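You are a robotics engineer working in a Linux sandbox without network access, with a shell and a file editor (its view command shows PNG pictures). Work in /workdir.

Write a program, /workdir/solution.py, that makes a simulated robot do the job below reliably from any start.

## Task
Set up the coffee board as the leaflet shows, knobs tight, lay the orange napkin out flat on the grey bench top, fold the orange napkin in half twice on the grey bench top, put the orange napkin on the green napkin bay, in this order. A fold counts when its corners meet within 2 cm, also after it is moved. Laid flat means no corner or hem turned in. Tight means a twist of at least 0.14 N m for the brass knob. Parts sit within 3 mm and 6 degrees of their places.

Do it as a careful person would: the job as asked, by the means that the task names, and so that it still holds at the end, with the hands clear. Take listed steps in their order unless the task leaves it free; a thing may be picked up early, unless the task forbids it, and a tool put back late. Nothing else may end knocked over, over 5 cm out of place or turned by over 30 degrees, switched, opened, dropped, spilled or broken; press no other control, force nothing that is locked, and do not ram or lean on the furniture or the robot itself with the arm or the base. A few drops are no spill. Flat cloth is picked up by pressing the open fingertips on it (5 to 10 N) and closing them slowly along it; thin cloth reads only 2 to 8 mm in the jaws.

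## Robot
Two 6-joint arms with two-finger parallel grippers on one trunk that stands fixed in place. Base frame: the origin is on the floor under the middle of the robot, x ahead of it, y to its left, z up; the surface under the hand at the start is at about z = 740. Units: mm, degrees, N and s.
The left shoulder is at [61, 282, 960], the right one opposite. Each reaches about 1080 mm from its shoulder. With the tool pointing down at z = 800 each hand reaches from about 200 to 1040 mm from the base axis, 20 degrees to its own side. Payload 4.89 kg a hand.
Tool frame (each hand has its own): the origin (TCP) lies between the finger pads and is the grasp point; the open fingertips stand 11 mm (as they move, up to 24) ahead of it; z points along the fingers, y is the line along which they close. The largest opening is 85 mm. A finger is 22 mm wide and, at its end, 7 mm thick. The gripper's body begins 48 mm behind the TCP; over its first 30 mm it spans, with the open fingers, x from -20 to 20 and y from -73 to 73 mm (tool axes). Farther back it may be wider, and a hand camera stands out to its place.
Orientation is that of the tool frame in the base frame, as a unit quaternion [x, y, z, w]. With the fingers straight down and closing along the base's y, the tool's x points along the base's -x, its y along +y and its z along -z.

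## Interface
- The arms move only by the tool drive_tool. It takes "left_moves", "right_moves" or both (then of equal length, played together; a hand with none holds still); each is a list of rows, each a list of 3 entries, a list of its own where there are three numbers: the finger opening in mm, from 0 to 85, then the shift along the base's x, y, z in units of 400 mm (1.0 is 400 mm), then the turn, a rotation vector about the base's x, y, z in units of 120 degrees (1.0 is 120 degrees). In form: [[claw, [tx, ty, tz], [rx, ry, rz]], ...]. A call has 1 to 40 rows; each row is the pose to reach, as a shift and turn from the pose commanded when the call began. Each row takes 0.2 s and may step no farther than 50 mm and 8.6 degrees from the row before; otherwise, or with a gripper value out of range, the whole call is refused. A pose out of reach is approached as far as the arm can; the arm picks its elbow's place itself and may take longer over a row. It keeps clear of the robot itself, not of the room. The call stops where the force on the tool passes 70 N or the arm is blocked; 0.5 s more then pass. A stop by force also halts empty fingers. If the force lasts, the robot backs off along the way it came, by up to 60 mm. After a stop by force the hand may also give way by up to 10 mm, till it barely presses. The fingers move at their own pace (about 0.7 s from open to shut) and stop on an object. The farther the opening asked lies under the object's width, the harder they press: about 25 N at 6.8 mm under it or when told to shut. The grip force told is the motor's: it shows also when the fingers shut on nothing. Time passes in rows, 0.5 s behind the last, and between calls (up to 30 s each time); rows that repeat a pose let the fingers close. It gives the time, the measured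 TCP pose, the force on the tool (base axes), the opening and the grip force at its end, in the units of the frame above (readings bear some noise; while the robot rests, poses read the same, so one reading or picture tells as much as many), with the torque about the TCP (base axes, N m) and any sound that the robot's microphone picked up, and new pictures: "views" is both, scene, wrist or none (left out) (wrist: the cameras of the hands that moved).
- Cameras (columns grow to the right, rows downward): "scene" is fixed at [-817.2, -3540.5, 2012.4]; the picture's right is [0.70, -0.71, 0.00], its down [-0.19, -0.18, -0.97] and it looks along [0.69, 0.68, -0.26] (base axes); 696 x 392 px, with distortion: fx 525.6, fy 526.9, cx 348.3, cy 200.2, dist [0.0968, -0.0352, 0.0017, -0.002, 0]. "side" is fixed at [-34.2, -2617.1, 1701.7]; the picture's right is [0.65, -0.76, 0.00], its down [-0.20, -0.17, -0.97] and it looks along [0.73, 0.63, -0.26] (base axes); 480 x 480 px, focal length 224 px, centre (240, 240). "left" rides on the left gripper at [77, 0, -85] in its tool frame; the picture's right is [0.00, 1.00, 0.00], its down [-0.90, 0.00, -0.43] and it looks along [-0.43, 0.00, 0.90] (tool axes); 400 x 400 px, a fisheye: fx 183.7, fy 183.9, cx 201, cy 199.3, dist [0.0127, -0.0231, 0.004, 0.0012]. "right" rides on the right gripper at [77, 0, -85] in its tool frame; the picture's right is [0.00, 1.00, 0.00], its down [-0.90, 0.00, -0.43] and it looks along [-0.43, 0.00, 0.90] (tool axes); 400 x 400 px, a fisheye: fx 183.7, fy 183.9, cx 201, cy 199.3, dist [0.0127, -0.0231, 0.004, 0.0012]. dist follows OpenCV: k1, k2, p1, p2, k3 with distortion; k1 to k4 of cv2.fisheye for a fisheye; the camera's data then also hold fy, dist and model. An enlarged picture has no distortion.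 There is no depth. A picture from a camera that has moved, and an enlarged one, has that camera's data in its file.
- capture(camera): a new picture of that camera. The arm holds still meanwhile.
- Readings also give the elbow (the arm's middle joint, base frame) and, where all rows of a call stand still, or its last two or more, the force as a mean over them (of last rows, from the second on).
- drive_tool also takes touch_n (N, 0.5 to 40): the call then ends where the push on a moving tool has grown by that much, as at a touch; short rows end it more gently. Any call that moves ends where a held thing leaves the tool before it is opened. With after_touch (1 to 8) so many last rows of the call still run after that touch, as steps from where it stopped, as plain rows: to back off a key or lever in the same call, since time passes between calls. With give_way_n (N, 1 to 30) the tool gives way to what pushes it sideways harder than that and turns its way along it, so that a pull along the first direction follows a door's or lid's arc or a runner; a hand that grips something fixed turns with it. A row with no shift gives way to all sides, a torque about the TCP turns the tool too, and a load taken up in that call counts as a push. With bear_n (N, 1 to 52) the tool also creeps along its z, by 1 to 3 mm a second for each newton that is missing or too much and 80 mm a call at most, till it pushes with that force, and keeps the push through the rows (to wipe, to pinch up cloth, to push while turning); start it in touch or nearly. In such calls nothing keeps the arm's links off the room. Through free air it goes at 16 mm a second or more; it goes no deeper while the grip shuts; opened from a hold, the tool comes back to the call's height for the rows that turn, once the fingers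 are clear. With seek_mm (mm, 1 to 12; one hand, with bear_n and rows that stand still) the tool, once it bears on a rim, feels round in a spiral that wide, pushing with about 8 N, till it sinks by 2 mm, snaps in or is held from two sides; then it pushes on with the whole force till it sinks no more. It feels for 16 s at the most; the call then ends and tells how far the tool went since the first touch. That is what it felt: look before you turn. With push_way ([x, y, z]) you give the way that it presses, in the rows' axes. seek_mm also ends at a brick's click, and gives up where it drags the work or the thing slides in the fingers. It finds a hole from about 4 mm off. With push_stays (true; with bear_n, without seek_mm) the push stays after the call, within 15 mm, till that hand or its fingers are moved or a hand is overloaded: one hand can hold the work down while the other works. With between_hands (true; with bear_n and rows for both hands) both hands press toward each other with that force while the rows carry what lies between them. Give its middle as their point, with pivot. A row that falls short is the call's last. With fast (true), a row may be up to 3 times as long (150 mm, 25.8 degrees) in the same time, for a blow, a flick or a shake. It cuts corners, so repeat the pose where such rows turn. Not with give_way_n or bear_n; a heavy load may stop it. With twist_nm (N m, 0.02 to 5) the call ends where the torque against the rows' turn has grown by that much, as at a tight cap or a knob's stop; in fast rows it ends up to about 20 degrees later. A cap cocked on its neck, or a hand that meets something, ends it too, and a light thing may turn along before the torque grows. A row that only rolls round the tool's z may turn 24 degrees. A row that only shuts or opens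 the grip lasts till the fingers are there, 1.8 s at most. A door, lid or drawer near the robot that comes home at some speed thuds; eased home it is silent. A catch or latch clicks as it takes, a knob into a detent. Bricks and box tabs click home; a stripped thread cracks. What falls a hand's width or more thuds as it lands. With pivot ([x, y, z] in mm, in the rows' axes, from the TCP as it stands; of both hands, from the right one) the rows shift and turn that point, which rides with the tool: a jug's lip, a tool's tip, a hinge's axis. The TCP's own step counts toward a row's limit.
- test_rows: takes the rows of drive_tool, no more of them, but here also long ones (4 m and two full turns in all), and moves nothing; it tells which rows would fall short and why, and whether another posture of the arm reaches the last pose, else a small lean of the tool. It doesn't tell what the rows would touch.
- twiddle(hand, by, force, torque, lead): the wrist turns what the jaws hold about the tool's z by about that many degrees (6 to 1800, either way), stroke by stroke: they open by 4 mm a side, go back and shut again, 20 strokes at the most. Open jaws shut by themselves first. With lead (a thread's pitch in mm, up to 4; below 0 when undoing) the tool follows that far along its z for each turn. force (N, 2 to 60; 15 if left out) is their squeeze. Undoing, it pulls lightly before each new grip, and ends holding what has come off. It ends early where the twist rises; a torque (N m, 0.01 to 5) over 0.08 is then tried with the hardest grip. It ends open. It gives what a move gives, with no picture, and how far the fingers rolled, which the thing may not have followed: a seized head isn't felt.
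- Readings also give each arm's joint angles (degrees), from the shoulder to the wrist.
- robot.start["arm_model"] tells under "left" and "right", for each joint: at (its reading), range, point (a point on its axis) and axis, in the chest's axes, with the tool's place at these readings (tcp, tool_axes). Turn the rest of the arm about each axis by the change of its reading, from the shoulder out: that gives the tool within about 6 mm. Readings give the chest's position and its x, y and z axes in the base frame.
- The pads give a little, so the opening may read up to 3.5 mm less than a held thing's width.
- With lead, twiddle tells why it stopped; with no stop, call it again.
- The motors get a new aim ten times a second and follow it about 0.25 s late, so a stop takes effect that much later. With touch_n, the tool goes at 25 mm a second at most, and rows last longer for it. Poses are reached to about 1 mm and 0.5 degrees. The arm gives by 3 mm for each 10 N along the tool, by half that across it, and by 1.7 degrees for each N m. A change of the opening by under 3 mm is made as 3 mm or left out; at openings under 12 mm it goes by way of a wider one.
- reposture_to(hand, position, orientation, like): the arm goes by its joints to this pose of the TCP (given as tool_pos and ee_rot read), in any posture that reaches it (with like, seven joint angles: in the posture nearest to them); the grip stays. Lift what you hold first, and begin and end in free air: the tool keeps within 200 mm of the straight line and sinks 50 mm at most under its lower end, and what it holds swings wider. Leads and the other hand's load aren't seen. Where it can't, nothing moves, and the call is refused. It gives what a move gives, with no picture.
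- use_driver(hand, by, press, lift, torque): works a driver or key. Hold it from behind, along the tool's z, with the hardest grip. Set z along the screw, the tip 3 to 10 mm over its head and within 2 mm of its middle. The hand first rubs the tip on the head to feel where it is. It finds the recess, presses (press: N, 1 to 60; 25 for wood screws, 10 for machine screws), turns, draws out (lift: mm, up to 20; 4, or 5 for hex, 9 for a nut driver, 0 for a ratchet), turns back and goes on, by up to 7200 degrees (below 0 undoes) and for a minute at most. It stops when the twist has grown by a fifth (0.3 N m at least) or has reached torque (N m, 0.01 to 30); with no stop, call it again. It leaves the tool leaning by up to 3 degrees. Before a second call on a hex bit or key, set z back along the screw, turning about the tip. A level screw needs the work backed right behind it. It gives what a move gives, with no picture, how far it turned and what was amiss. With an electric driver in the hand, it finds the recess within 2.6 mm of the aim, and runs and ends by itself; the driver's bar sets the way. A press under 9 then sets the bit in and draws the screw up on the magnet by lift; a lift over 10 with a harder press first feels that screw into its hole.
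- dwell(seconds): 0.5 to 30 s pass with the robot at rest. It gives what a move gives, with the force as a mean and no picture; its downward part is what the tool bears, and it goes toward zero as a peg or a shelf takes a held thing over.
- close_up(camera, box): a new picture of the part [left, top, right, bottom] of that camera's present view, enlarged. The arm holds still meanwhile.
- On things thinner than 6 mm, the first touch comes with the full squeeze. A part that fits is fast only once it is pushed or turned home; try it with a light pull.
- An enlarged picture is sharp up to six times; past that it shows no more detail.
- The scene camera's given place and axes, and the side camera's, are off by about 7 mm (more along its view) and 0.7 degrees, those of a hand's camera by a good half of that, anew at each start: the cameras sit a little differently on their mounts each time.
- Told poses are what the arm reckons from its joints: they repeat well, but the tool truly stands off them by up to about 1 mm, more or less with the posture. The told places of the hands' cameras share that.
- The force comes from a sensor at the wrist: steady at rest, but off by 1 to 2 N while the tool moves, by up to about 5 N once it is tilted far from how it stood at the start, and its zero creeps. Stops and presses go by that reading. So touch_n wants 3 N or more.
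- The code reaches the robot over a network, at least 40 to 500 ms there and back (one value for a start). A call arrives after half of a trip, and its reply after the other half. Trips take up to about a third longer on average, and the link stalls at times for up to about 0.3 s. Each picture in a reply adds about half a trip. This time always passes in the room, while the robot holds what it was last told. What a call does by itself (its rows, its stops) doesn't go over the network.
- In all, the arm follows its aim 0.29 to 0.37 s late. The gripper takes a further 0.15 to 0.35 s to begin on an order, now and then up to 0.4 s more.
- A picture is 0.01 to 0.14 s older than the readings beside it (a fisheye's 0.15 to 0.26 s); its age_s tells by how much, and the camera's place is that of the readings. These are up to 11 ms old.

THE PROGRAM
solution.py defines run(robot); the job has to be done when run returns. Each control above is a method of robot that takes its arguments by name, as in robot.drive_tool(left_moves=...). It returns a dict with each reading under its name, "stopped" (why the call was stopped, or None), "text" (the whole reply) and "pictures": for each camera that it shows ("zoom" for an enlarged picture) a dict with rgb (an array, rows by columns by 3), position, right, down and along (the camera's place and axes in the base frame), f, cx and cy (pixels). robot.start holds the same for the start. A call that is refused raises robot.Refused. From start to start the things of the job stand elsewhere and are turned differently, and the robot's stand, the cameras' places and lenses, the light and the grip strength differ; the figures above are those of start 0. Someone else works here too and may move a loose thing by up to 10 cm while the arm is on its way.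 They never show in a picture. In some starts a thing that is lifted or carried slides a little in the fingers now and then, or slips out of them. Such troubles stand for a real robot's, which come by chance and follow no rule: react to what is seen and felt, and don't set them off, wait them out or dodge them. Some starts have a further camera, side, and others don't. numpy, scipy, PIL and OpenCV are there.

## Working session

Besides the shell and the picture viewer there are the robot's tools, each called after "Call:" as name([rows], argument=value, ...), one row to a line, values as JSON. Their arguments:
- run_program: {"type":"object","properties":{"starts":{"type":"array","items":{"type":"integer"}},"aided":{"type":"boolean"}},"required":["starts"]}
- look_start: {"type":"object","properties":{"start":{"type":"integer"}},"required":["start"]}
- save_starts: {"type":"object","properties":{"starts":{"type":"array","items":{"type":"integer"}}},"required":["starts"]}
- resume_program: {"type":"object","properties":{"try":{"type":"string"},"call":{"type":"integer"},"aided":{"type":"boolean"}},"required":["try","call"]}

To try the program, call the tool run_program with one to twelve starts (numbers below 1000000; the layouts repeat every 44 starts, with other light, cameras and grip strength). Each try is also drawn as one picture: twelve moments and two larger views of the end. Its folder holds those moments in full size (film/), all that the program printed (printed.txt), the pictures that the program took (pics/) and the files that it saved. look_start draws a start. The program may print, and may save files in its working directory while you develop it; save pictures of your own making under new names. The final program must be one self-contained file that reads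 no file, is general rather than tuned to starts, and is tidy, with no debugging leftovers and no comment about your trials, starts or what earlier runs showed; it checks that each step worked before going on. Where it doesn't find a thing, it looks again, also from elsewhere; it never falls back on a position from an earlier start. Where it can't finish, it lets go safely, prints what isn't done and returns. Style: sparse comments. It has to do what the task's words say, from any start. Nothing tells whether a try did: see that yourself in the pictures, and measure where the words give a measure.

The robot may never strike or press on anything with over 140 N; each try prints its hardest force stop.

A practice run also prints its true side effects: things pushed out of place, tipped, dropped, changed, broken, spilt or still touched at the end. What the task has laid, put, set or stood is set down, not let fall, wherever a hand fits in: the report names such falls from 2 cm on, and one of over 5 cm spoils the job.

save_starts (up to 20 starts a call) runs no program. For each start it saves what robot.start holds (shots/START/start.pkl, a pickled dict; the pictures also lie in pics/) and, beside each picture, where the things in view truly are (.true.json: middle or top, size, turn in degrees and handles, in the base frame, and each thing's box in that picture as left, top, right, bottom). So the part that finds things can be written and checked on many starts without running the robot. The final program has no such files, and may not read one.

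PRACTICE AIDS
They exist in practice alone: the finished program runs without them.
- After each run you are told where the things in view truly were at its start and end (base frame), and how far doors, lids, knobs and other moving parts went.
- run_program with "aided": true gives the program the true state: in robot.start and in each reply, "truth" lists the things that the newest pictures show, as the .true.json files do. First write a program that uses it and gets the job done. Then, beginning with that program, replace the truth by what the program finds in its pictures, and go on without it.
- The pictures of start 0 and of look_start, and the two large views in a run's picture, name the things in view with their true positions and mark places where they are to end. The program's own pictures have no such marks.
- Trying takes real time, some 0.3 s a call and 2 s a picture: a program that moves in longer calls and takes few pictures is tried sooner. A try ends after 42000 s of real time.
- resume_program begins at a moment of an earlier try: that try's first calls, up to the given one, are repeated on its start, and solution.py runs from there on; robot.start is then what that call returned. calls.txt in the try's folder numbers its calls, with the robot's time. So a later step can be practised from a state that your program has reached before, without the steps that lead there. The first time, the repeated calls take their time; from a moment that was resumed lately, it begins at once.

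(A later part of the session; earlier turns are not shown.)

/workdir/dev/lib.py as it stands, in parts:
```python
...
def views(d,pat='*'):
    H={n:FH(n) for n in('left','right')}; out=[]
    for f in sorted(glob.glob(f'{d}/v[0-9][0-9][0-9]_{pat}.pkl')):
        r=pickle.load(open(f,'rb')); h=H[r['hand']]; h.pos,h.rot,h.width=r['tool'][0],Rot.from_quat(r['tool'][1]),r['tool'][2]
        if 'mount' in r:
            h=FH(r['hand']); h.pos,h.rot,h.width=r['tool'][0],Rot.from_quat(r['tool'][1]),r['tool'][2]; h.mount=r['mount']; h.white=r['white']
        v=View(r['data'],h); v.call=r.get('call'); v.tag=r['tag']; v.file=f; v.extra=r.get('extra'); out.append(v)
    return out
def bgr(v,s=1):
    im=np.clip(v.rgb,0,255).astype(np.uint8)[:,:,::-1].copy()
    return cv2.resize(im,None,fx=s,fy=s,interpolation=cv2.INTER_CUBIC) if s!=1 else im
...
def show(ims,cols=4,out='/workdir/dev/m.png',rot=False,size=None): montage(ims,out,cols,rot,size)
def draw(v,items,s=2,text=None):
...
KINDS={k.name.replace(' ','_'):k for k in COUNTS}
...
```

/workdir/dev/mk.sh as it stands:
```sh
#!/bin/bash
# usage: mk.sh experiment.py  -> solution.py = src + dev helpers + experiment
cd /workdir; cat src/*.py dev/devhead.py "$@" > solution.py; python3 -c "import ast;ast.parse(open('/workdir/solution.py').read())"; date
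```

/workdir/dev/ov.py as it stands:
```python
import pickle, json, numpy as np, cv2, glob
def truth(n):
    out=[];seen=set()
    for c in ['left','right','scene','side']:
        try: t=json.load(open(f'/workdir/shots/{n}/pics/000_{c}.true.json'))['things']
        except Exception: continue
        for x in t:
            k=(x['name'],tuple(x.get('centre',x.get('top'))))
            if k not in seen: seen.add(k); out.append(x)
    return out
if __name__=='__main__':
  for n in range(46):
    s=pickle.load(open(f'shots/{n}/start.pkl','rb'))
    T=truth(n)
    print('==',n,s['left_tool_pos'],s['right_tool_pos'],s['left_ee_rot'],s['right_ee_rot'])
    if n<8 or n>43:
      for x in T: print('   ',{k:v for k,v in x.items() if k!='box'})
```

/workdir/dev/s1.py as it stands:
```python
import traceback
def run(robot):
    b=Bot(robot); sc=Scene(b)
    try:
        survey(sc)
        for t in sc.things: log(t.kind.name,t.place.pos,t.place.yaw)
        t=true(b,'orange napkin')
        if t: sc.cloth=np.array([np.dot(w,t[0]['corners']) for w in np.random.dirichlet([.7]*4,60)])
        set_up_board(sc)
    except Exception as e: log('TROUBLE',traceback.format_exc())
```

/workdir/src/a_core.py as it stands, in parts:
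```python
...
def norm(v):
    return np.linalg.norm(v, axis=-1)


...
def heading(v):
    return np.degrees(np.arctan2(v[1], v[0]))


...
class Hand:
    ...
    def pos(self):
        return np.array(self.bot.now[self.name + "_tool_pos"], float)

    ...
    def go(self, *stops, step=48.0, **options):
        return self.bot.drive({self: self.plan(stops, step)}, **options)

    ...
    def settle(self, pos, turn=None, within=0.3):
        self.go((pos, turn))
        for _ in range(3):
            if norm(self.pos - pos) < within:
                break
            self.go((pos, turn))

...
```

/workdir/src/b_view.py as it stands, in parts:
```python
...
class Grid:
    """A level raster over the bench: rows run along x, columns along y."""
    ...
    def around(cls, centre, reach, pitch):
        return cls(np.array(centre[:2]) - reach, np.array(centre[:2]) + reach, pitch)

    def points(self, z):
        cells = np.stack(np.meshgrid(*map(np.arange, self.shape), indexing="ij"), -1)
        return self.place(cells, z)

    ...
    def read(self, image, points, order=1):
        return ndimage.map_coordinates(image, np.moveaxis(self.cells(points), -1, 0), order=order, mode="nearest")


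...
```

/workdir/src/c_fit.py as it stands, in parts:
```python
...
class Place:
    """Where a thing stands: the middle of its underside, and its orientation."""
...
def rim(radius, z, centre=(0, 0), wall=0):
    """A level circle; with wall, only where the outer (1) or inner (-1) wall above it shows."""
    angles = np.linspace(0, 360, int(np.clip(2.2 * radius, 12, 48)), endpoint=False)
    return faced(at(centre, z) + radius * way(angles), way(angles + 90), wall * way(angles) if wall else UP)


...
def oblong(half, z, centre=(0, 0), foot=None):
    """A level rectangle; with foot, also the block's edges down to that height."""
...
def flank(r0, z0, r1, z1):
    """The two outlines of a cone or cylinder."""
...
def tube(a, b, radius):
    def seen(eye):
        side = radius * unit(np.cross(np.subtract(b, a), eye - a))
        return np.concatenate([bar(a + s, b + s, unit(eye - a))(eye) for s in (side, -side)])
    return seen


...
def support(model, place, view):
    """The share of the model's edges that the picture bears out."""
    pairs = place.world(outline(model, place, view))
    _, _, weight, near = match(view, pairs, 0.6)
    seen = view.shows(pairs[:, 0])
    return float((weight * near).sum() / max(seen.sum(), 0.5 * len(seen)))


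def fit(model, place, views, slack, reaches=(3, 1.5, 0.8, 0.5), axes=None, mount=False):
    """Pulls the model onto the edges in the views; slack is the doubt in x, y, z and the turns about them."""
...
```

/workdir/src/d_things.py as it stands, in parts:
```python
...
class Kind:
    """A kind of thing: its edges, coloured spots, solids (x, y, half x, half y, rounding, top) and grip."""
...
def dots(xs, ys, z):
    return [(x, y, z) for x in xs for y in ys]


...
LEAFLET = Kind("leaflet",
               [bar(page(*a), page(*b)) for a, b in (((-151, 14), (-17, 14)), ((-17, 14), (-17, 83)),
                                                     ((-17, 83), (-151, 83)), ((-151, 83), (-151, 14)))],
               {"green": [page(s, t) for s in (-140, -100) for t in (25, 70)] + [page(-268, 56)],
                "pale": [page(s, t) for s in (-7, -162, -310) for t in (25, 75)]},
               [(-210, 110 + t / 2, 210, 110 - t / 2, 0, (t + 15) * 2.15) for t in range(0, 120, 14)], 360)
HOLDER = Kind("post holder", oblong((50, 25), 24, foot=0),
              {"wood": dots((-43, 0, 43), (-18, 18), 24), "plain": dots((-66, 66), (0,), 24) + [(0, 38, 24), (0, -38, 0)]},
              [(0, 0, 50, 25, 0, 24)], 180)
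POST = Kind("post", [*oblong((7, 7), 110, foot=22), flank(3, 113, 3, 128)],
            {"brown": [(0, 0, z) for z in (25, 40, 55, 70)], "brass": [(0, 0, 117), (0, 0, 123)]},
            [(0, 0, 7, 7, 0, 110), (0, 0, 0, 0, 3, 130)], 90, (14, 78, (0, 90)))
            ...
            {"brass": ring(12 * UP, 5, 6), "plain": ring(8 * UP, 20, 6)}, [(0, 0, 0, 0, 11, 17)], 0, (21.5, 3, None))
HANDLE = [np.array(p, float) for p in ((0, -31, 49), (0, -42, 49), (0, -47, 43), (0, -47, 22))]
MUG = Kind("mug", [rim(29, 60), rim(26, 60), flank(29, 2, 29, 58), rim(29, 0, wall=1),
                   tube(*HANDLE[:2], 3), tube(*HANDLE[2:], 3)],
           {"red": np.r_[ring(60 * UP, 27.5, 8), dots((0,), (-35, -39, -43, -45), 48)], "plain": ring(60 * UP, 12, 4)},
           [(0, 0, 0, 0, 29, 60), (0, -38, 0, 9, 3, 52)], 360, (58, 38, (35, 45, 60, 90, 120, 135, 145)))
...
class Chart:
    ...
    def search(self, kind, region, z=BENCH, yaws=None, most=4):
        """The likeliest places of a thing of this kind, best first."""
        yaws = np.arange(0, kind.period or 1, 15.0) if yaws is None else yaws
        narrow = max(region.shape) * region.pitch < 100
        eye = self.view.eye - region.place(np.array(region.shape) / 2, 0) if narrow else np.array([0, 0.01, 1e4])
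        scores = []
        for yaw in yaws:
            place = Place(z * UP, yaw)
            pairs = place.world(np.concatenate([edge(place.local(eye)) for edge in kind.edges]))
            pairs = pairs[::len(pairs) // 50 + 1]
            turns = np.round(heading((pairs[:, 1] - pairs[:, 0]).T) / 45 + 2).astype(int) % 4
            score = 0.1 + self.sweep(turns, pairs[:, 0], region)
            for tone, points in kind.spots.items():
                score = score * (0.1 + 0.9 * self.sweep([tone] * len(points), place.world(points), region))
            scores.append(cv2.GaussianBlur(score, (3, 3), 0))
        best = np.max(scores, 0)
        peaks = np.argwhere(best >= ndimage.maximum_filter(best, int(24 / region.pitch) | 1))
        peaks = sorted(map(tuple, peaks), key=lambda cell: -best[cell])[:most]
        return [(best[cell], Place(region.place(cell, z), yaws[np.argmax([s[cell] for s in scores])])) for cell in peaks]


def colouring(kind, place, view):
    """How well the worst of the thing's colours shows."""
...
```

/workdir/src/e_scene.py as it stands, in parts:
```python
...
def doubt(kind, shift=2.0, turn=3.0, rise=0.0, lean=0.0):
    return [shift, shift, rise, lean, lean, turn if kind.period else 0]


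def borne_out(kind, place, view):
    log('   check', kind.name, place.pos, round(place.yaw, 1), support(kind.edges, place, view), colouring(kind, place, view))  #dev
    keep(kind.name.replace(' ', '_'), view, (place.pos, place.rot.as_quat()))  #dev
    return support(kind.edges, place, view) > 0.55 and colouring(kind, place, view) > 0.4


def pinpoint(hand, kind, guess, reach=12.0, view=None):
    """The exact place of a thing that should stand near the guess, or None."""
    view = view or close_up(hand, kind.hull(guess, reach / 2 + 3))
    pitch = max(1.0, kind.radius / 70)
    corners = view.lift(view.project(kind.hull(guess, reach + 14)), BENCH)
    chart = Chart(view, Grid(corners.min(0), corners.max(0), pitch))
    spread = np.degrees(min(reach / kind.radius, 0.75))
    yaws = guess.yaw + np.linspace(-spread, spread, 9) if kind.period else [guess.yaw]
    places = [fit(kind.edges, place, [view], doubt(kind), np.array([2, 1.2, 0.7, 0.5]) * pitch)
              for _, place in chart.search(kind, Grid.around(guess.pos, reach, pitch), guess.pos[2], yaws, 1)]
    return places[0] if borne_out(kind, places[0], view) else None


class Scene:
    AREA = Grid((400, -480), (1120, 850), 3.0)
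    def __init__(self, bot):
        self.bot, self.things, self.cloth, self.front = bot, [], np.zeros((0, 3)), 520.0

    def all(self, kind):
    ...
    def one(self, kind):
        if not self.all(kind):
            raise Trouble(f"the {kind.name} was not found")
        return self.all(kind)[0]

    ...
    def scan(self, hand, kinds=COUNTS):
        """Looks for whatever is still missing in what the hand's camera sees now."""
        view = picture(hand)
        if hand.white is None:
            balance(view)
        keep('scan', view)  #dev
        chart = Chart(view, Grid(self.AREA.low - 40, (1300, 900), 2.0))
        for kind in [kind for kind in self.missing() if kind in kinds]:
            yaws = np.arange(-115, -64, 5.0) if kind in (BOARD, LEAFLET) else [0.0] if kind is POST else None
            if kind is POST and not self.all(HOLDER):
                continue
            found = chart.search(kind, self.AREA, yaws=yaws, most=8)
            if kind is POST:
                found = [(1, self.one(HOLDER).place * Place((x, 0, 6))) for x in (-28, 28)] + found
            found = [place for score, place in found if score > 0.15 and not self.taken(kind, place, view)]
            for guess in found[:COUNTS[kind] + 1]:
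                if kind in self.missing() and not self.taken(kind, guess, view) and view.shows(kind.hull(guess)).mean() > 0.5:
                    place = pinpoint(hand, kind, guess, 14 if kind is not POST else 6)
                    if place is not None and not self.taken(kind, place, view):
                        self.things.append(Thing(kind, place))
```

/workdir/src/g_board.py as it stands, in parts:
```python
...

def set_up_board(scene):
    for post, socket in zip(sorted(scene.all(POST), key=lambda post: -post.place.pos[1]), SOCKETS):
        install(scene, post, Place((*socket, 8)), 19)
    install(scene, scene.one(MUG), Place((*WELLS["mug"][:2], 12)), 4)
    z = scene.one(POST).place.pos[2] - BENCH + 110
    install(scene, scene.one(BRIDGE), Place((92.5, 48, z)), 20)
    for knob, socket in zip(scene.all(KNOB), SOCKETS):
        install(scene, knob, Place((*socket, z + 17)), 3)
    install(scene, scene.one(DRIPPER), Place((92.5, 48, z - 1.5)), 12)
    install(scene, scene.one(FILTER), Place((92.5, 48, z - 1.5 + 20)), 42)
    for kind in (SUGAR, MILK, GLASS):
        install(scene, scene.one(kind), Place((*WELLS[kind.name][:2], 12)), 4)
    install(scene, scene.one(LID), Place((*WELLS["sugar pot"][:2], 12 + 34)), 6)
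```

```bash
cd /workdir; python3 - <<'E'
import re
def sub(f,a,b):
    s=open(f).read(); assert a in s,(f,a); open(f,'w').write(s.replace(a,b))
sub('src/d_things.py','''POST = Kind("post", [*oblong((7, 7), 110, foot=22), flank(3, 113, 3, 128)],
            {"brown": [(0, 0, z) for z in (25, 40, 55, 70)], "brass": [(0, 0, 117), (0, 0, 123)]},''','''POST = Kind("post", [*oblong((7, 7), 110, foot=22), flank(2.9, 113, 2.9, 127), rim(2, 130)],
            {"dark": [(0, 0, z) for z in (45, 60, 75, 90, 100)], "brass": [(0, 0, 120), (0, 0, 127)]},''')
sub('src/d_things.py','((0, -31, 49), (0, -42, 49), (0, -47, 43), (0, -47, 22))','((0, -31, 51), (0, -42, 50), (0, -45.7, 44), (0, -45.7, 23))')
sub('src/d_things.py','tube(*HANDLE[:2], 3), tube(*HANDLE[2:], 3)','tube(*HANDLE[:2], 2.8), tube(*HANDLE[2:], 2.8)')
sub('src/d_things.py','dots((0,), (-35, -39, -43, -45), 48)','dots((0,), (-34, -37, -40, -43, -45), 50)')
sub('src/b_view.py','''    "dim":''','''    "dark": ((-3.0, -0.45), (0.03, 0.7), (-0.62, 0.0)),
    "dim":''')
sub('src/e_scene.py','''    yaws = guess.yaw + np.linspace(-spread, spread, 9) if kind.period else [guess.yaw]
    places = [fit(kind.edges, place, [view], doubt(kind), np.array([2, 1.2, 0.7, 0.5]) * pitch)
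              for _, place in chart.search(kind, Grid.around(guess.pos, reach, pitch), guess.pos[2], yaws, 1)]
    return places[0] if borne_out(kind, places[0], view) else None''','''    yaws = guess.yaw + np.linspace(-spread, spread, 9) if kind.period else [guess.yaw]
    _, place = chart.search(kind, Grid.around(guess.pos, reach, pitch), guess.pos[2], yaws, 1)[0]
    if kind is MUG:
        _, place = chart.search(kind, Grid.around(place.pos, 2, pitch), guess.pos[2], np.arange(0, 360, 6.0), 1)[0]
    slack = doubt(kind, rise=4 * (kind is LEAFLET), lean=1.0 * (kind is POST))
    place = fit(kind.edges, place, [view], slack, np.array([2, 1.2, 0.7, 0.5]) * pitch)
    return place if borne_out(kind, place, view) else None''')
sub('src/e_scene.py','''    return support(kind.edges, place, view) > 0.55 and colouring(kind, place, view) > 0.4''','''    edges, colours = support(kind.edges, place, view), colouring(kind, place, view)
    return colours > 0.75 if kind is LEAFLET else edges > 0.5 and colours > 0.4''')
sub('src/a_core.py','''        self.go((pos, turn))
        for _ in range(3):
            if norm(self.pos - pos) < within:
                break
            self.go((pos, turn))''','''        if norm(self.pos - pos) > within:
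            self.go((pos, turn), (None,))''')
E
cat > dev/t1.py <<'E'
exec(open('/workdir/dev/lib.py').read())
ims=[]
for d in ('runs/014_start0','runs/014_start15'):
  for v in views(d,'*'):
    k=KINDS.get(v.tag)
    if k not in (POST,MUG,LEAFLET): continue
    g=Place(v.extra[0],Rot.from_quat(v.extra[1]))
    import io,contextlib
    got=[]
    def borne_out(kind,place,view): got.append(place); return True
    pl=pinpoint(v.hand,k,g,8,v); s,c=support(k.edges,pl,v),colouring(k,pl,v)
    print(os.path.basename(v.file),pl.pos,round(pl.yaw,1),round(pl.lean,1),round(s,2),round(c,2))
    if k is not LEAFLET or len(ims)<2: ims.append(draw(v,[(k.edges,pl)],1,f'{v.tag} {s:.2f} {c:.2f}'))
show(ims[:24],6,size=260)
E
python3 dev/t1.py; cat dev/mg.py
```

```text
v003_leaflet.pkl [ 893.87 -100.5   736.66] -91.1 0.0 0.38 0.86
v004_leaflet.pkl [623.78 305.81 741.19] -110.5 0.0 0.07 0.56
v006_leaflet.pkl [891.12 -95.85 742.65] -89.2 0.0 0.49 0.72
v007_leaflet.pkl [911.73 -95.71 739.74] -79.9 0.0 0.18 0.97
v009_leaflet.pkl [748.13 329.2  746.28] -101.5 0.0 0.18 0.33
v010_leaflet.pkl [795.55 310.   739.56] -72.1 0.0 0.17 0.25
v012_leaflet.pkl [893.79 -93.88 740.59] -88.4 0.0 0.34 0.96
v013_leaflet.pkl [881.11 -94.33 746.83] -92.4 0.0 0.53 0.8
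v015_leaflet.pkl [ 905.81 -105.6   734.91] -86.5 0.0 0.37 1.0
v016_leaflet.pkl [882.57 -99.93 749.69] -91.6 0.0 0.49 0.92
v018_leaflet.pkl [ 884.5  -108.99  754.66] -88.5 0.0 0.5 0.75
v030_mug.pkl [648.55 606.99 740.  ] -11.6 0.0 0.81 1.0
v037_post.pkl [882.4    7.16 740.  ] -80.6 0.1 0.19 0.5
v048_post.pkl [ 739.99 -266.45  746.  ] 113.0 0.2 0.43 0.8
v049_post.pkl [ 750.72 -211.    746.  ] 81.8 0.5 0.9 0.8
v050_post.pkl [874.29 -47.29 740.  ] 8.5 0.4 0.23 0.18
v054_post.pkl [ 751.7  -211.26  746.  ] 78.2 0.1 0.86 0.0
v055_post.pkl [883.86   6.07 740.  ] -6.0 0.5 0.19 0.5
v060_post.pkl [ 743.46 -266.55  746.  ] 81.9 0.2 0.88 0.2
v061_post.pkl [ 751.3  -210.91  746.  ] 81.5 0.3 0.84 0.8
v062_post.pkl [733.13 -81.59 740.  ] -19.7 0.3 0.21 0.69
v069_post.pkl [ 743.05 -266.59  746.  ] 81.8 0.2 0.92 1.0
v070_post.pkl [ 751.07 -211.2   746.  ] 81.8 0.2 0.96 1.0
v074_post.pkl [ 751.72 -216.17  746.  ] 103.5 0.6 0.42 0.46
v076_post.pkl [ 749.22 -211.39  746.  ] 72.4 0.1 0.47 1.0
v077_post.pkl [730.82 -93.58 740.  ] 24.2 0.4 0.21 0.0
v079_post.pkl [ 749.44 -211.86  746.  ] 98.9 0.3 0.38 0.5
v080_post.pkl [ 669.02 -183.24  740.  ] -17.3 0.4 0.13 0.86
v081_post.pkl [ 680.14 -120.05  740.  ] -50.2 0.6 0.19 0.08
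v083_post.pkl [ 754.32 -206.93  746.  ] 107.9 0.2 0.53 0.0
v084_post.pkl [ 751.73 -210.62  746.  ] 81.5 0.4 0.91 1.0
v086_post.pkl [ 748.93 -211.32  746.  ] 71.8 0.3 0.43 1.0
v087_post.pkl [ 664.24 -200.03  740.  ] 26.6 0.1 0.14 0.54
v089_post.pkl [ 751.55 -213.94  746.  ] 81.4 0.1 0.43 0.0
v091_post.pkl [ 750.94 -200.99  746.  ] 76.0 0.7 0.71 0.0
v092_post.pkl [883.71   6.15 740.  ] -3.6 0.3 0.15 0.5
v093_post.pkl [ 720.19 -139.01  740.  ] 18.5 0.4 0.15 0.5
v095_post.pkl [ 751.65 -210.87  746.  ] 81.4 0.2 0.84 0.8
v096_post.pkl [741.51 -81.32 740.  ] 0.1 0.0 0.21 0.45
v099_post.pkl [ 750.88 -211.05  746.  ] 81.8 0.3 0.94 1.0
v100_post.pkl [ 751.71 -211.19  746.  ] 81.3 0.2 0.97 0.46
v102_post.pkl [ 748.32 -210.79  746.  ] 92.1 0.3 0.44 1.0
v104_post.pkl [ 751.71 -214.72  746.  ] 81.6 0.3 0.51 0.0
v106_post.pkl [ 750.71 -204.99  746.  ] 76.8 0.3 0.74 0.0
v107_post.pkl [882.24   6.39 740.  ] -9.8 0.3 0.18 0.5
v108_post.pkl [ 728.19 -104.37  740.  ] 70.7 0.1 0.13 0.35
v110_post.pkl [ 751.08 -210.6   746.  ] 81.3 0.4 0.86 0.8
v111_post.pkl [741.82 -82.46 740.  ] -2.1 0.2 0.18 0.74
v114_post.pkl [ 750.75 -211.19  746.  ] 81.7 0.3 0.96 1.0
v115_post.pkl [ 751.7  -211.15  746.  ] 81.5 0.1 0.98 0.6
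v117_post.pkl [ 749.43 -210.6   746.  ] 74.8 0.4 0.49 1.0
v119_post.pkl [ 749.66 -212.6   746.  ] 92.5 0.1 0.31 0.97
v120_post.pkl [ 669.57 -179.45  740.  ] -48.7 0.2 0.1 1.0
v122_post.pkl [ 753.33 -213.08  746.  ] 58.4 0.7 0.45 0.0
v123_post.pkl [883.66   5.14 740.  ] -25.9 1.1 0.2 0.5
v124_post.pkl [ 735.77 -136.01  740.  ] -23.8 0.7 0.13 0.0
v126_post.pkl [ 753.28 -211.16  746.  ] 104.8 0.2 0.41 1.0
v127_post.pkl [734.08 -78.56 740.  ] -17.1 0.3 0.16 0.78
v130_post.pkl [ 750.66 -211.12  746.  ] 81.8 0.4 0.96 1.0
v131_post.pkl [ 751.55 -211.38  746.  ] 81.3 0.1 0.98 0.6
v133_post.pkl [758.69  10.25 740.4 ] -92.7 0.2 0.95 1.0
v134_post.pkl [758.96  10.29 740.4 ] -93.3 0.3 0.96 0.5
v136_post.pkl [ 750.54 -200.83  746.  ] 81.5 0.5 0.14 0.77
v137_post.pkl [698.72 -76.87 740.  ] 17.2 0.2 0.11 0.83
v139_post.pkl [702.7  -82.19 740.  ] 20.7 0.3 0.24 0.76
v140_post.pkl [608.98 236.18 740.  ] -30.8 0.5 0.17 0.8
v142_post.pkl [ 747.81 -201.45  746.  ] 76.0 1.1 0.3 0.0
v143_post.pkl [752.56  39.34 740.  ] 11.4 0.3 0.26 0.8
v144_post.pkl [883.55   6.22 740.  ] -7.5 0.5 0.2 0.5
v146_post.pkl [ 761.4 -210.4  746. ] 71.4 0.4 0.11 0.0
v147_post.pkl [759.12  10.41 740.  ] -3.0 0.1 0.97 0.52
v148_post.pkl [729.68 -83.88 740.  ] -3.1 0.2 0.16 0.4
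v151_post.pkl [ 738.12 -204.61  746.  ] 74.3 0.3 0.1 0.0
v152_post.pkl [756.77   8.86 740.  ] 8.1 1.0 0.63 0.5
v153_post.pkl [759.25  10.14 740.  ] -2.1 0.2 0.96 1.0
v155_post.pkl [ 751.2  -199.65  746.  ] 82.8 0.4 0.11 0.5
v156_post.pkl [741.27 -47.92 740.  ] 33.8 0.9 0.1 0.4
v157_post.pkl [701.2  -76.12 740.  ] 22.5 0.4 0.17 0.68
v159_post.pkl [737.95 -52.96 740.  ] -11.2 0.2 0.23 0.71
v160_post.pkl [702.54 -82.69 740.  ] 13.3 0.6 0.18 0.75
v162_post.pkl [ 740.99 -212.66  746.  ] 76.6 0.3 0.22 0.0
v163_post.pkl [748.09  38.63 740.  ] 19.8 0.7 0.14 0.6
v164_post.pkl [878.93   9.94 740.  ] -46.6 0.7 0.25 0.5
v166_post.pkl [ 759.47 -211.9   746.  ] 79.1 0.3 0.09 0.05
v167_post.pkl [757.88   5.03 740.  ] 0.2 0.2 0.54 1.0
v168_post.pkl [729.95 -81.62 740.  ] -2.9 0.2 0.2 0.65
v171_post.pkl [ 737.91 -204.9   746.  ] 74.6 0.3 0.1 0.0
v172_post.pkl [758.3   10.23 740.  ] -2.7 0.1 0.91 0.5
v173_post.pkl [ 645.27 -117.65  740.  ] -12.2 0.6 0.33 1.0
v175_post.pkl [ 738.37 -220.47  746.  ] 35.7 0.2 0.02 0.0
v176_post.pkl [759.19  10.37 740.  ] -2.9 0.1 0.95 1.0
v177_post.pkl [758.84   9.95 740.  ] -3.0 0.2 0.95 0.5
v179_post.pkl [ 751.71 -198.07  746.  ] 82.5 0.6 0.14 0.63
v180_post.pkl [712.17 -33.82 740.  ] 14.4 0.4 0.11 0.26
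v181_post.pkl [724.57 -50.78 740.  ] -23.5 0.7 0.11 0.48
v183_post.pkl [750.36 -51.47 740.  ] -32.5 0.2 0.22 0.5
v184_post.pkl [706.57 -81.14 740.  ] -72.6 0.4 0.25 0.79
v186_post.pkl [ 738.81 -201.34  746.  ] 87.4 0.2 0.22 0.0
v187_post.pkl [748.5   38.23 740.  ] 18.6 0.3 0.28 0.6
v188_post.pkl [883.15   6.27 740.  ] -6.9 0.5 0.17 0.5
v190_post.pkl [ 760.51 -203.2   746.  ] 104.9 0.3 0.04 0.07
v191_post.pkl [758.71   7.02 740.  ] -1.9 0.4 0.56 1.0
v192_post.pkl [733.71 -80.42 740.  ] -13.6 0.3 0.21 0.71
v195_post.pkl [ 737.67 -204.35  746.  ] 76.6 0.2 0.09 0.0
v196_post.pkl [757.5    9.34 740.  ] 5.3 0.8 0.65 0.5
v197_post.pkl [ 629.45 -151.38  740.  ] -55.5 0.3 0.09 0.57
v199_post.pkl [ 746.5  -201.75  746.  ] 88.4 0.2 0.02 0.0
v200_post.pkl [759.36  10.2  740.  ] -3.0 0.0 0.93 1.0
v003_leaflet.pkl [934.89  43.81 737.46] -86.9 0.0 0.36 1.0
v004_leaflet.pkl [966.52  50.42 733.02] -75.1 0.0 0.16 0.75
v006_leaflet.pkl [921.46  60.92 744.88] -90.8 0.0 0.33 1.0
v007_leaflet.pkl [886.26  78.82 744.94] -107.1 0.0 0.35 0.75
v009_leaflet.pkl [923.79  50.12 742.04] -91.9 0.0 0.4 1.0
v010_leaflet.pkl [748.87 450.09 744.79] -101.2 0.0 0.15 0.5
v012_leaflet.pkl [935.1   68.39 736.49] -88.7 0.0 0.25 1.0
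v013_leaflet.pkl [961.6   75.32 738.7 ] -82.8 0.0 0.25 0.72
v015_leaflet.pkl [915.51  55.46 746.61] -92.6 0.0 0.62 1.0
v016_leaflet.pkl [960.91  50.53 740.13] -74.4 0.0 0.19 1.0
v018_leaflet.pkl [929.73  58.21 737.79] -89.2 0.0 0.28 1.0
v019_leaflet.pkl [933.3   54.54 740.06] -86.0 0.0 0.21 0.67
v022_leaflet.pkl [636.59 461.33 738.31] -102.2 0.0 0.14 0.25
v023_leaflet.pkl [803.61 455.73 743.05] -91.7 0.0 0.37 0.5
v031_leaflet.pkl [928.29  51.96 736.37] -90.8 0.0 0.46 1.0
v032_leaflet.pkl [1007.1    44.52  734.41] -73.5 0.0 0.13 0.5
v036_mug.pkl [544.03 511.69 740.  ] 116.0 0.0 0.78 1.0
v047_post.pkl [858.66 -78.61 746.  ] 79.1 0.1 0.9 0.0
v048_post.pkl [867.45 -21.43 746.  ] 54.1 0.4 0.35 0.0
v056_leaflet.pkl [916.29  55.47 743.87] -92.6 0.0 0.23 1.0
v057_leaflet.pkl [912.25  53.71 746.73] -93.5 0.0 0.32 1.0
v062_post.pkl [855.04 -77.6  746.  ] 79.4 0.7 0.77 1.0
v063_post.pkl [866.63 -22.57 746.  ] 79.0 0.3 0.87 0.5
v065_leaflet.pkl [927.98  52.68 738.02] -89.5 0.0 0.46 1.0
v066_leaflet.pkl [952.14  51.2  738.29] -77.1 0.0 0.15 0.67
v072_leaflet.pkl [914.07  52.61 748.17] -93.1 0.0 0.29 1.0
v073_leaflet.pkl [936.51 229.8  741.83] -103.6 0.0 0.18 0.5
v079_leaflet.pkl [917.96  56.56 742.59] -93.4 0.0 0.44 1.0
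v080_leaflet.pkl [762.84 447.37 743.2 ] -95.2 0.0 0.2 0.25
v085_leaflet.pkl [912.71  54.1  745.23] -92.9 0.0 0.46 1.0
v086_leaflet.pkl [930.06 241.41 736.5 ] -110.8 0.0 0.3 0.5
v090_leaflet.pkl [915.54  55.12 746.2 ] -91.8 0.0 0.45 1.0
v092_post.pkl [868.01 -22.68 746.  ] 79.4 0.4 0.88 0.68
v094_post.pkl [698.91 -20.4  739.5 ] -89.5 0.5 0.97 1.0
v095_post.pkl [699.84 -21.26 739.5 ] -89.4 0.5 0.98 0.5
v097_post.pkl [855.68 -10.15 746.  ] 102.8 0.2 0.09 0.0
v098_post.pkl [818.5  -74.48 740.  ] 10.8 0.2 0.24 0.2
v099_post.pkl [644.    14.87 740.  ] -10.1 0.3 0.18 0.56
v101_post.pkl [854.99 -13.23 746.  ] 72.4 0.3 0.06 0.0
v102_post.pkl [903.46  76.36 740.  ] 41.3 0.5 0.22 1.0
v103_post.pkl [814.79 -73.46 740.  ] 21.3 0.5 0.15 0.64
v105_post.pkl [858.53 -27.27 746.  ] 59.3 0.2 0.04 0.0
v107_post.pkl [854.69 -32.04 746.  ] 70.6 0.2 0.07 0.0
v108_post.pkl [916.7   69.25 740.  ] -34.2 0.3 0.3 0.5
v111_post.pkl [857.79 -22.8  746.  ] 54.9 0.4 0.04 0.0
v112_post.pkl [745.9  114.49 740.  ] -15.4 0.0 0.23 0.5
v114_post.pkl [855.64 -31.27 746.  ] 85.2 0.3 0.09 0.3
v115_post.pkl [619.4   43.84 740.  ] -30.4 0.3 0.18 0.62
v116_post.pkl [646.   51.6 740. ] -16.4 0.2 0.13 0.57
v118_post.pkl [858.43 -19.16 746.  ] 85.8 0.4 0.21 0.0
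v119_post.pkl [664.11  39.41 740.  ] -46.1 0.4 0.16 0.44
v120_post.pkl [616.56 -57.77 740.  ] -41.3 0.4 0.18 0.13
import sys, cv2, numpy as np
def montage(files,out,cols=4,rot=False,size=None):
    ims=[cv2.imread(f) if isinstance(f,str) else f for f in files]
    if rot: ims=[i[::-1,::-1] for i in ims]
    if size: ims=[cv2.resize(i,(size,int(size*i.shape[0]/i.shape[1])),interpolation=cv2.INTER_AREA if size<i.shape[1] else cv2.INTER_CUBIC) for i in ims]
    H=max(i.shape[0] for i in ims);W=max(i.shape[1] for i in ims)
    cols=min(cols,len(ims));rows=(len(ims)+cols-1)//cols
    M=np.zeros((rows*H,cols*W,3),np.uint8)
    for k,i in enumerate(ims): M[k//cols*H:k//cols*H+i.shape[0],k%cols*W:k%cols*W+i.shape[1]]=i
    cv2.imwrite(out,M)
if __name__=='__main__':
    import argparse
    a=argparse.ArgumentParser();a.add_argument('f',nargs='+');a.add_argument('-c',type=int,default=4);a.add_argument('-r',action='store_true');a.add_argument('-s',type=int);a.add_argument('-o',default='/workdir/dev/m.png')
    a=a.parse_args();montage(a.f,a.o,a.c,a.r,a.s)
```

```bash
cd /workdir; cat > dev/t1.py <<'E'
exec(open('/workdir/dev/lib.py').read())
ims=[]
for d,n in (('runs/014_start0',0),('runs/014_start15',15)):
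  vs=views(d,'scan'); 
  ims+= [bgr(v,1) for v in vs[:2]]+[bgr(v,1) for v in views(d,'leaflet')[:1]]+[bgr(v,1) for v in vs if v.hand.mount.any()][:1]
  print([x for x in truth(n) if x['name']=='leaflet'] if isinstance(truth(n),list) else truth(n).get('leaflet'))
show(ims,4,size=400)
E
python3 dev/t1.py; cat dev/td.py
```

```text
[]
[]
exec(open('/workdir/dev/lib.py').read())
import time
NM={'coffee board':BOARD,'coffee dripper':DRIPPER,'mesh filter':FILTER,'enamel mug':MUG,'sugar pot':SUGAR,'milk pot':MILK,'small water glass':GLASS,'sugar pot lid':LID,'stand bridge':BRIDGE,'stand post':POST,'brass knob':KNOB}
def trues(T):
    out={}
    for t in T:
        if t['name'] in NM:
            p=at(t['centre'],t['foot_top_z'][0]); k=NM[t['name']]
            if k is MUG: p=p-10.5*way(t['yaw']-90)
            out.setdefault(k,[]).append(Place(p,t['yaw']))
    if len(out.get(POST,[]))==2: a,b=out[POST]; out[HOLDER]=[Place(at((a.pos+b.pos)/2,740),heading(a.pos-b.pos))]
    return out
if __name__=='__main__':
  R={}
  t0=time.time()
  for n in range(0,44,2):
    TT=trues(truth(n))
    for v in startviews(n):
        balance(v); g=Grid((380,-520),(1200,850),2.0); ch=Chart(v,g); reg=Grid((400,-450),(1100,800),3.0)
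        for k in COUNTS:
            if k is LEAFLET: continue
            c=ch.search(k,reg,746 if k is POST else 740,yaws=np.arange(-105,-74,5.) if k is BOARD else [0] if k is POST else None,most=6)
            tr=TT.get(k,[])
            for p in tr:
                if v.shows(k.hull(p)).mean()<.8 or norm(at(p.pos-v.eye,0))>(p.pos[2]-v.eye[2])*-1.0: continue
                hit=[i for i,(s,q) in enumerate(c) if norm(q.pos-p.pos)<18]
                fp=max([s for s,q in c if min(norm(q.pos-p.pos) for p in tr)>25]+[0])
                R.setdefault(k.name,[]).append((c[hit[0]][0] if hit else 0,fp,n))
  print(time.time()-t0)
  for k,r in R.items():
    r=np.array(r); print(f'{k:12s}',len(r),'true',np.percentile(r[:,0],[0,10,50,90]),'false',np.percentile(r[:,1],[50,90,100]),'lost',r[r[:,0]<r[:,1],2].astype(int))
```

View /workdir/dev/m.png

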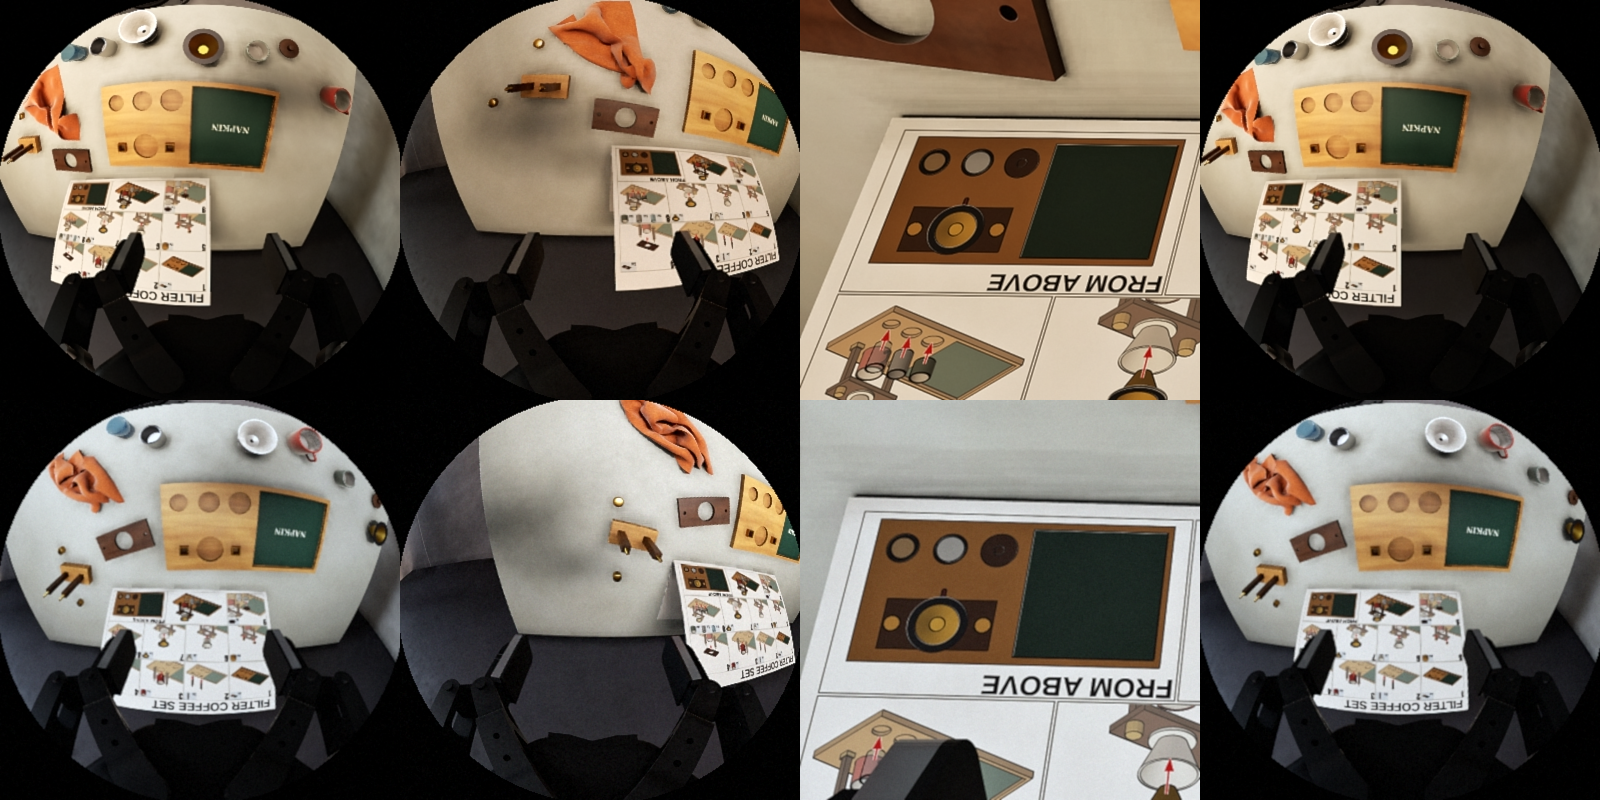

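```bash
cd /workdir; cat > dev/ed.py <<'E'
def sub(f,a,b):
    f='/workdir/'+f; s=open(f).read(); assert s.count(a)==1,(f,a,s.count(a)); open(f,'w').write(s.replace(a,b))
E
python3 - <<'E'
exec(open('/workdir/dev/ed.py').read())
sub('src/e_scene.py','''    pitch = max(1.0, kind.radius / 70)''','''    extent = norm(kind.points[:, :2]).max()
    pitch = max(1.0, extent / 70)''')
sub('src/e_scene.py','min(reach / kind.radius, 0.75)','min(reach / extent, 0.75)')
sub('src/e_scene.py','''    slack = doubt(kind, rise=4 * (kind is LEAFLET), lean=1.0 * (kind is POST))
    place = fit(kind.edges, place, [view], slack, np.array([2, 1.2, 0.7, 0.5]) * pitch)''','''    place = fit(kind.edges, place, [view], doubt(kind, lean=1.0 * (kind is POST)), np.array([2, 1.2, 0.7, 0.5]) * pitch)''')
sub('src/e_scene.py','''    return colours > 0.75 if kind is LEAFLET else edges > 0.5 and colours > 0.4''','''    return edges > 0.72 if kind is POST else colours > 0.75 if kind is LEAFLET else edges > 0.5 and colours > 0.4''')
sub('src/d_things.py','''(45, 60, 75, 90, 100)], "brass": [(0, 0, 120), (0, 0, 127)]},''','''(30, 45, 60, 75, 90, 105)]},''')
E
cat > dev/t1.py <<'E'
exec(open('/workdir/dev/lib.py').read())
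for d in ('runs/014_start0','runs/014_start15'):
  out={}
  for v in views(d,'*'):
    k=KINDS.get(v.tag)
    if k not in (POST,LEAFLET): continue
    g=Place(v.extra[0],Rot.from_quat(v.extra[1]))
    def borne_out(kind,place,view): return True
    pl=pinpoint(v.hand,k,g,8,v); s,c=support(k.edges,pl,v),colouring(k,pl,v)
    if k is LEAFLET and c>.75: print(pl.pos,round(pl.yaw,1),round(s,2),round(c,2),end='; ')
    if k is POST: out[os.path.basename(v.file)[1:4]]=round(s,2)
  print(); print({k:v for k,v in out.items() if v>.4})
E
python3 dev/t1.py
```

```text
[ 891.52 -103.71  740.  ] -90.9 0.38 0.95; [912.49 -95.77 740.  ] -78.6 0.2 0.91; [891.88 -92.96 740.  ] -91.3 0.59 1.0; [881.05 -92.35 740.  ] -94.8 0.54 0.86; [ 894.4  -100.65  740.  ] -89.6 0.56 1.0; [ 880.66 -100.16  740.  ] -98.4 0.26 0.87; [ 886.04 -101.98  740.  ] -89.8 0.6 0.91; 
{'069': 0.92, '070': 0.96, '074': 0.57, '076': 0.64, '086': 0.56, '099': 0.94, '102': 0.53, '104': 0.5, '114': 0.96, '117': 0.6, '130': 0.96, '131': 0.83, '133': 0.95, '134': 0.96, '152': 0.63, '153': 0.95, '172': 0.91, '176': 0.95, '177': 0.95, '196': 0.65, '200': 0.95}
[922.4   50.96 740.  ] -91.1 0.59 1.0; [923.96  64.64 740.  ] -91.2 0.31 1.0; [926.89  46.61 740.  ] -90.2 0.31 1.0; [922.06  63.94 740.  ] -92.3 0.53 1.0; [922.81  54.77 740.  ] -90.9 0.52 1.0; [966.73  55.78 740.  ] -72.0 0.18 1.0; [918.88  55.27 740.  ] -92.0 0.52 1.0; [925.94  53.6  740.  ] -89.1 0.48 1.0; [921.64  58.35 740.  ] -92.0 0.47 1.0; [917.06  57.65 740.  ] -93.9 0.3 0.99; [924.42  56.15 740.  ] -91.7 0.5 1.0; [922.52  58.36 740.  ] -91.8 0.53 1.0; [925.39  54.19 740.  ] -90.3 0.37 1.0; [918.46  57.36 740.  ] -91.7 0.4 1.0; [920.51  56.71 740.  ] -91.8 0.71 1.0; 
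{'062': 0.93, '063': 0.87, '092': 0.89, '094': 0.84, '095': 0.98}
```

```bash
cd /workdir; python3 - <<'E'
exec(open('/workdir/dev/ed.py').read())
sub('src/d_things.py','''            turns = np.round(heading((pairs[:, 1] - pairs[:, 0]).T) / 45 + 2).astype(int) % 4''','''            flat = (pairs - eye) / (eye[2] - pairs[..., 2:])
            turns = np.round(heading((flat[:, 1] - flat[:, 0]).T) / 45 + 2).astype(int) % 4''')
sub('src/d_things.py','''(30, 45, 60, 75, 90, 105)]},''','''(30, 45, 60, 75, 90, 105)], "brass": [(0, 0, z) for z in (114, 120, 126)]},''')
E
python3 dev/t1.py | grep -v '; '
```

```text
{'049': 0.89, '054': 0.87, '060': 0.68, '061': 0.84, '069': 0.92, '070': 0.95, '074': 0.98, '076': 0.47, '079': 0.5, '083': 0.5, '084': 0.9, '086': 0.43, '091': 0.5, '095': 0.86, '099': 0.94, '100': 0.98, '102': 0.44, '104': 1.0, '106': 0.76, '110': 0.73, '114': 0.96, '115': 0.98, '117': 0.49, '126': 0.88, '130': 0.96, '131': 0.98, '133': 0.95, '134': 0.96, '143': 0.42, '147': 0.77, '152': 0.91, '153': 0.95, '163': 0.41, '167': 0.71, '172': 0.91, '176': 0.94, '177': 0.95, '191': 0.69, '196': 0.89, '200': 0.95}
{'047': 0.9, '048': 0.92, '062': 0.93, '063': 0.87, '092': 0.83, '094': 0.84, '095': 0.98}
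```

```bash
cd /workdir; python3 - <<'E'
exec(open('/workdir/dev/ed.py').read())
sub('src/e_scene.py','''    place = fit(kind.edges, place, [view], doubt(kind, lean=1.0 * (kind is POST)), np.array([2, 1.2, 0.7, 0.5]) * pitch)''','''    slack, reaches = doubt(kind, lean=1.0 * (kind is POST)), np.array([2, 1.2, 0.7, 0.5]) * pitch
    place = max((fit(kind.edges, start, [view], slack, reaches) for start in (place, Place(guess.pos, guess.yaw))),
                key=lambda place: support(kind.edges, place, view))''')
sub('src/e_scene.py','''            if kind is POST:
                found = [(1, self.one(HOLDER).place * Place((x, 0, 6))) for x in (-28, 28)] + found''','''            if kind is POST and not self.started:
                found = [(1, self.one(HOLDER).place * Place((x, 0, 6))) for x in (-28, 28)] + found''')
sub('src/e_scene.py','''np.zeros((0, 3)), 520.0''','''np.zeros((0, 3)), 520.0
        self.started = False''')
sub('src/g_board.py','''def set_up_board(scene):
''','''def set_up_board(scene):
    scene.started = True
''')
E
dev/mk.sh dev/s1.py
```

```text
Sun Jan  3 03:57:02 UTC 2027
```

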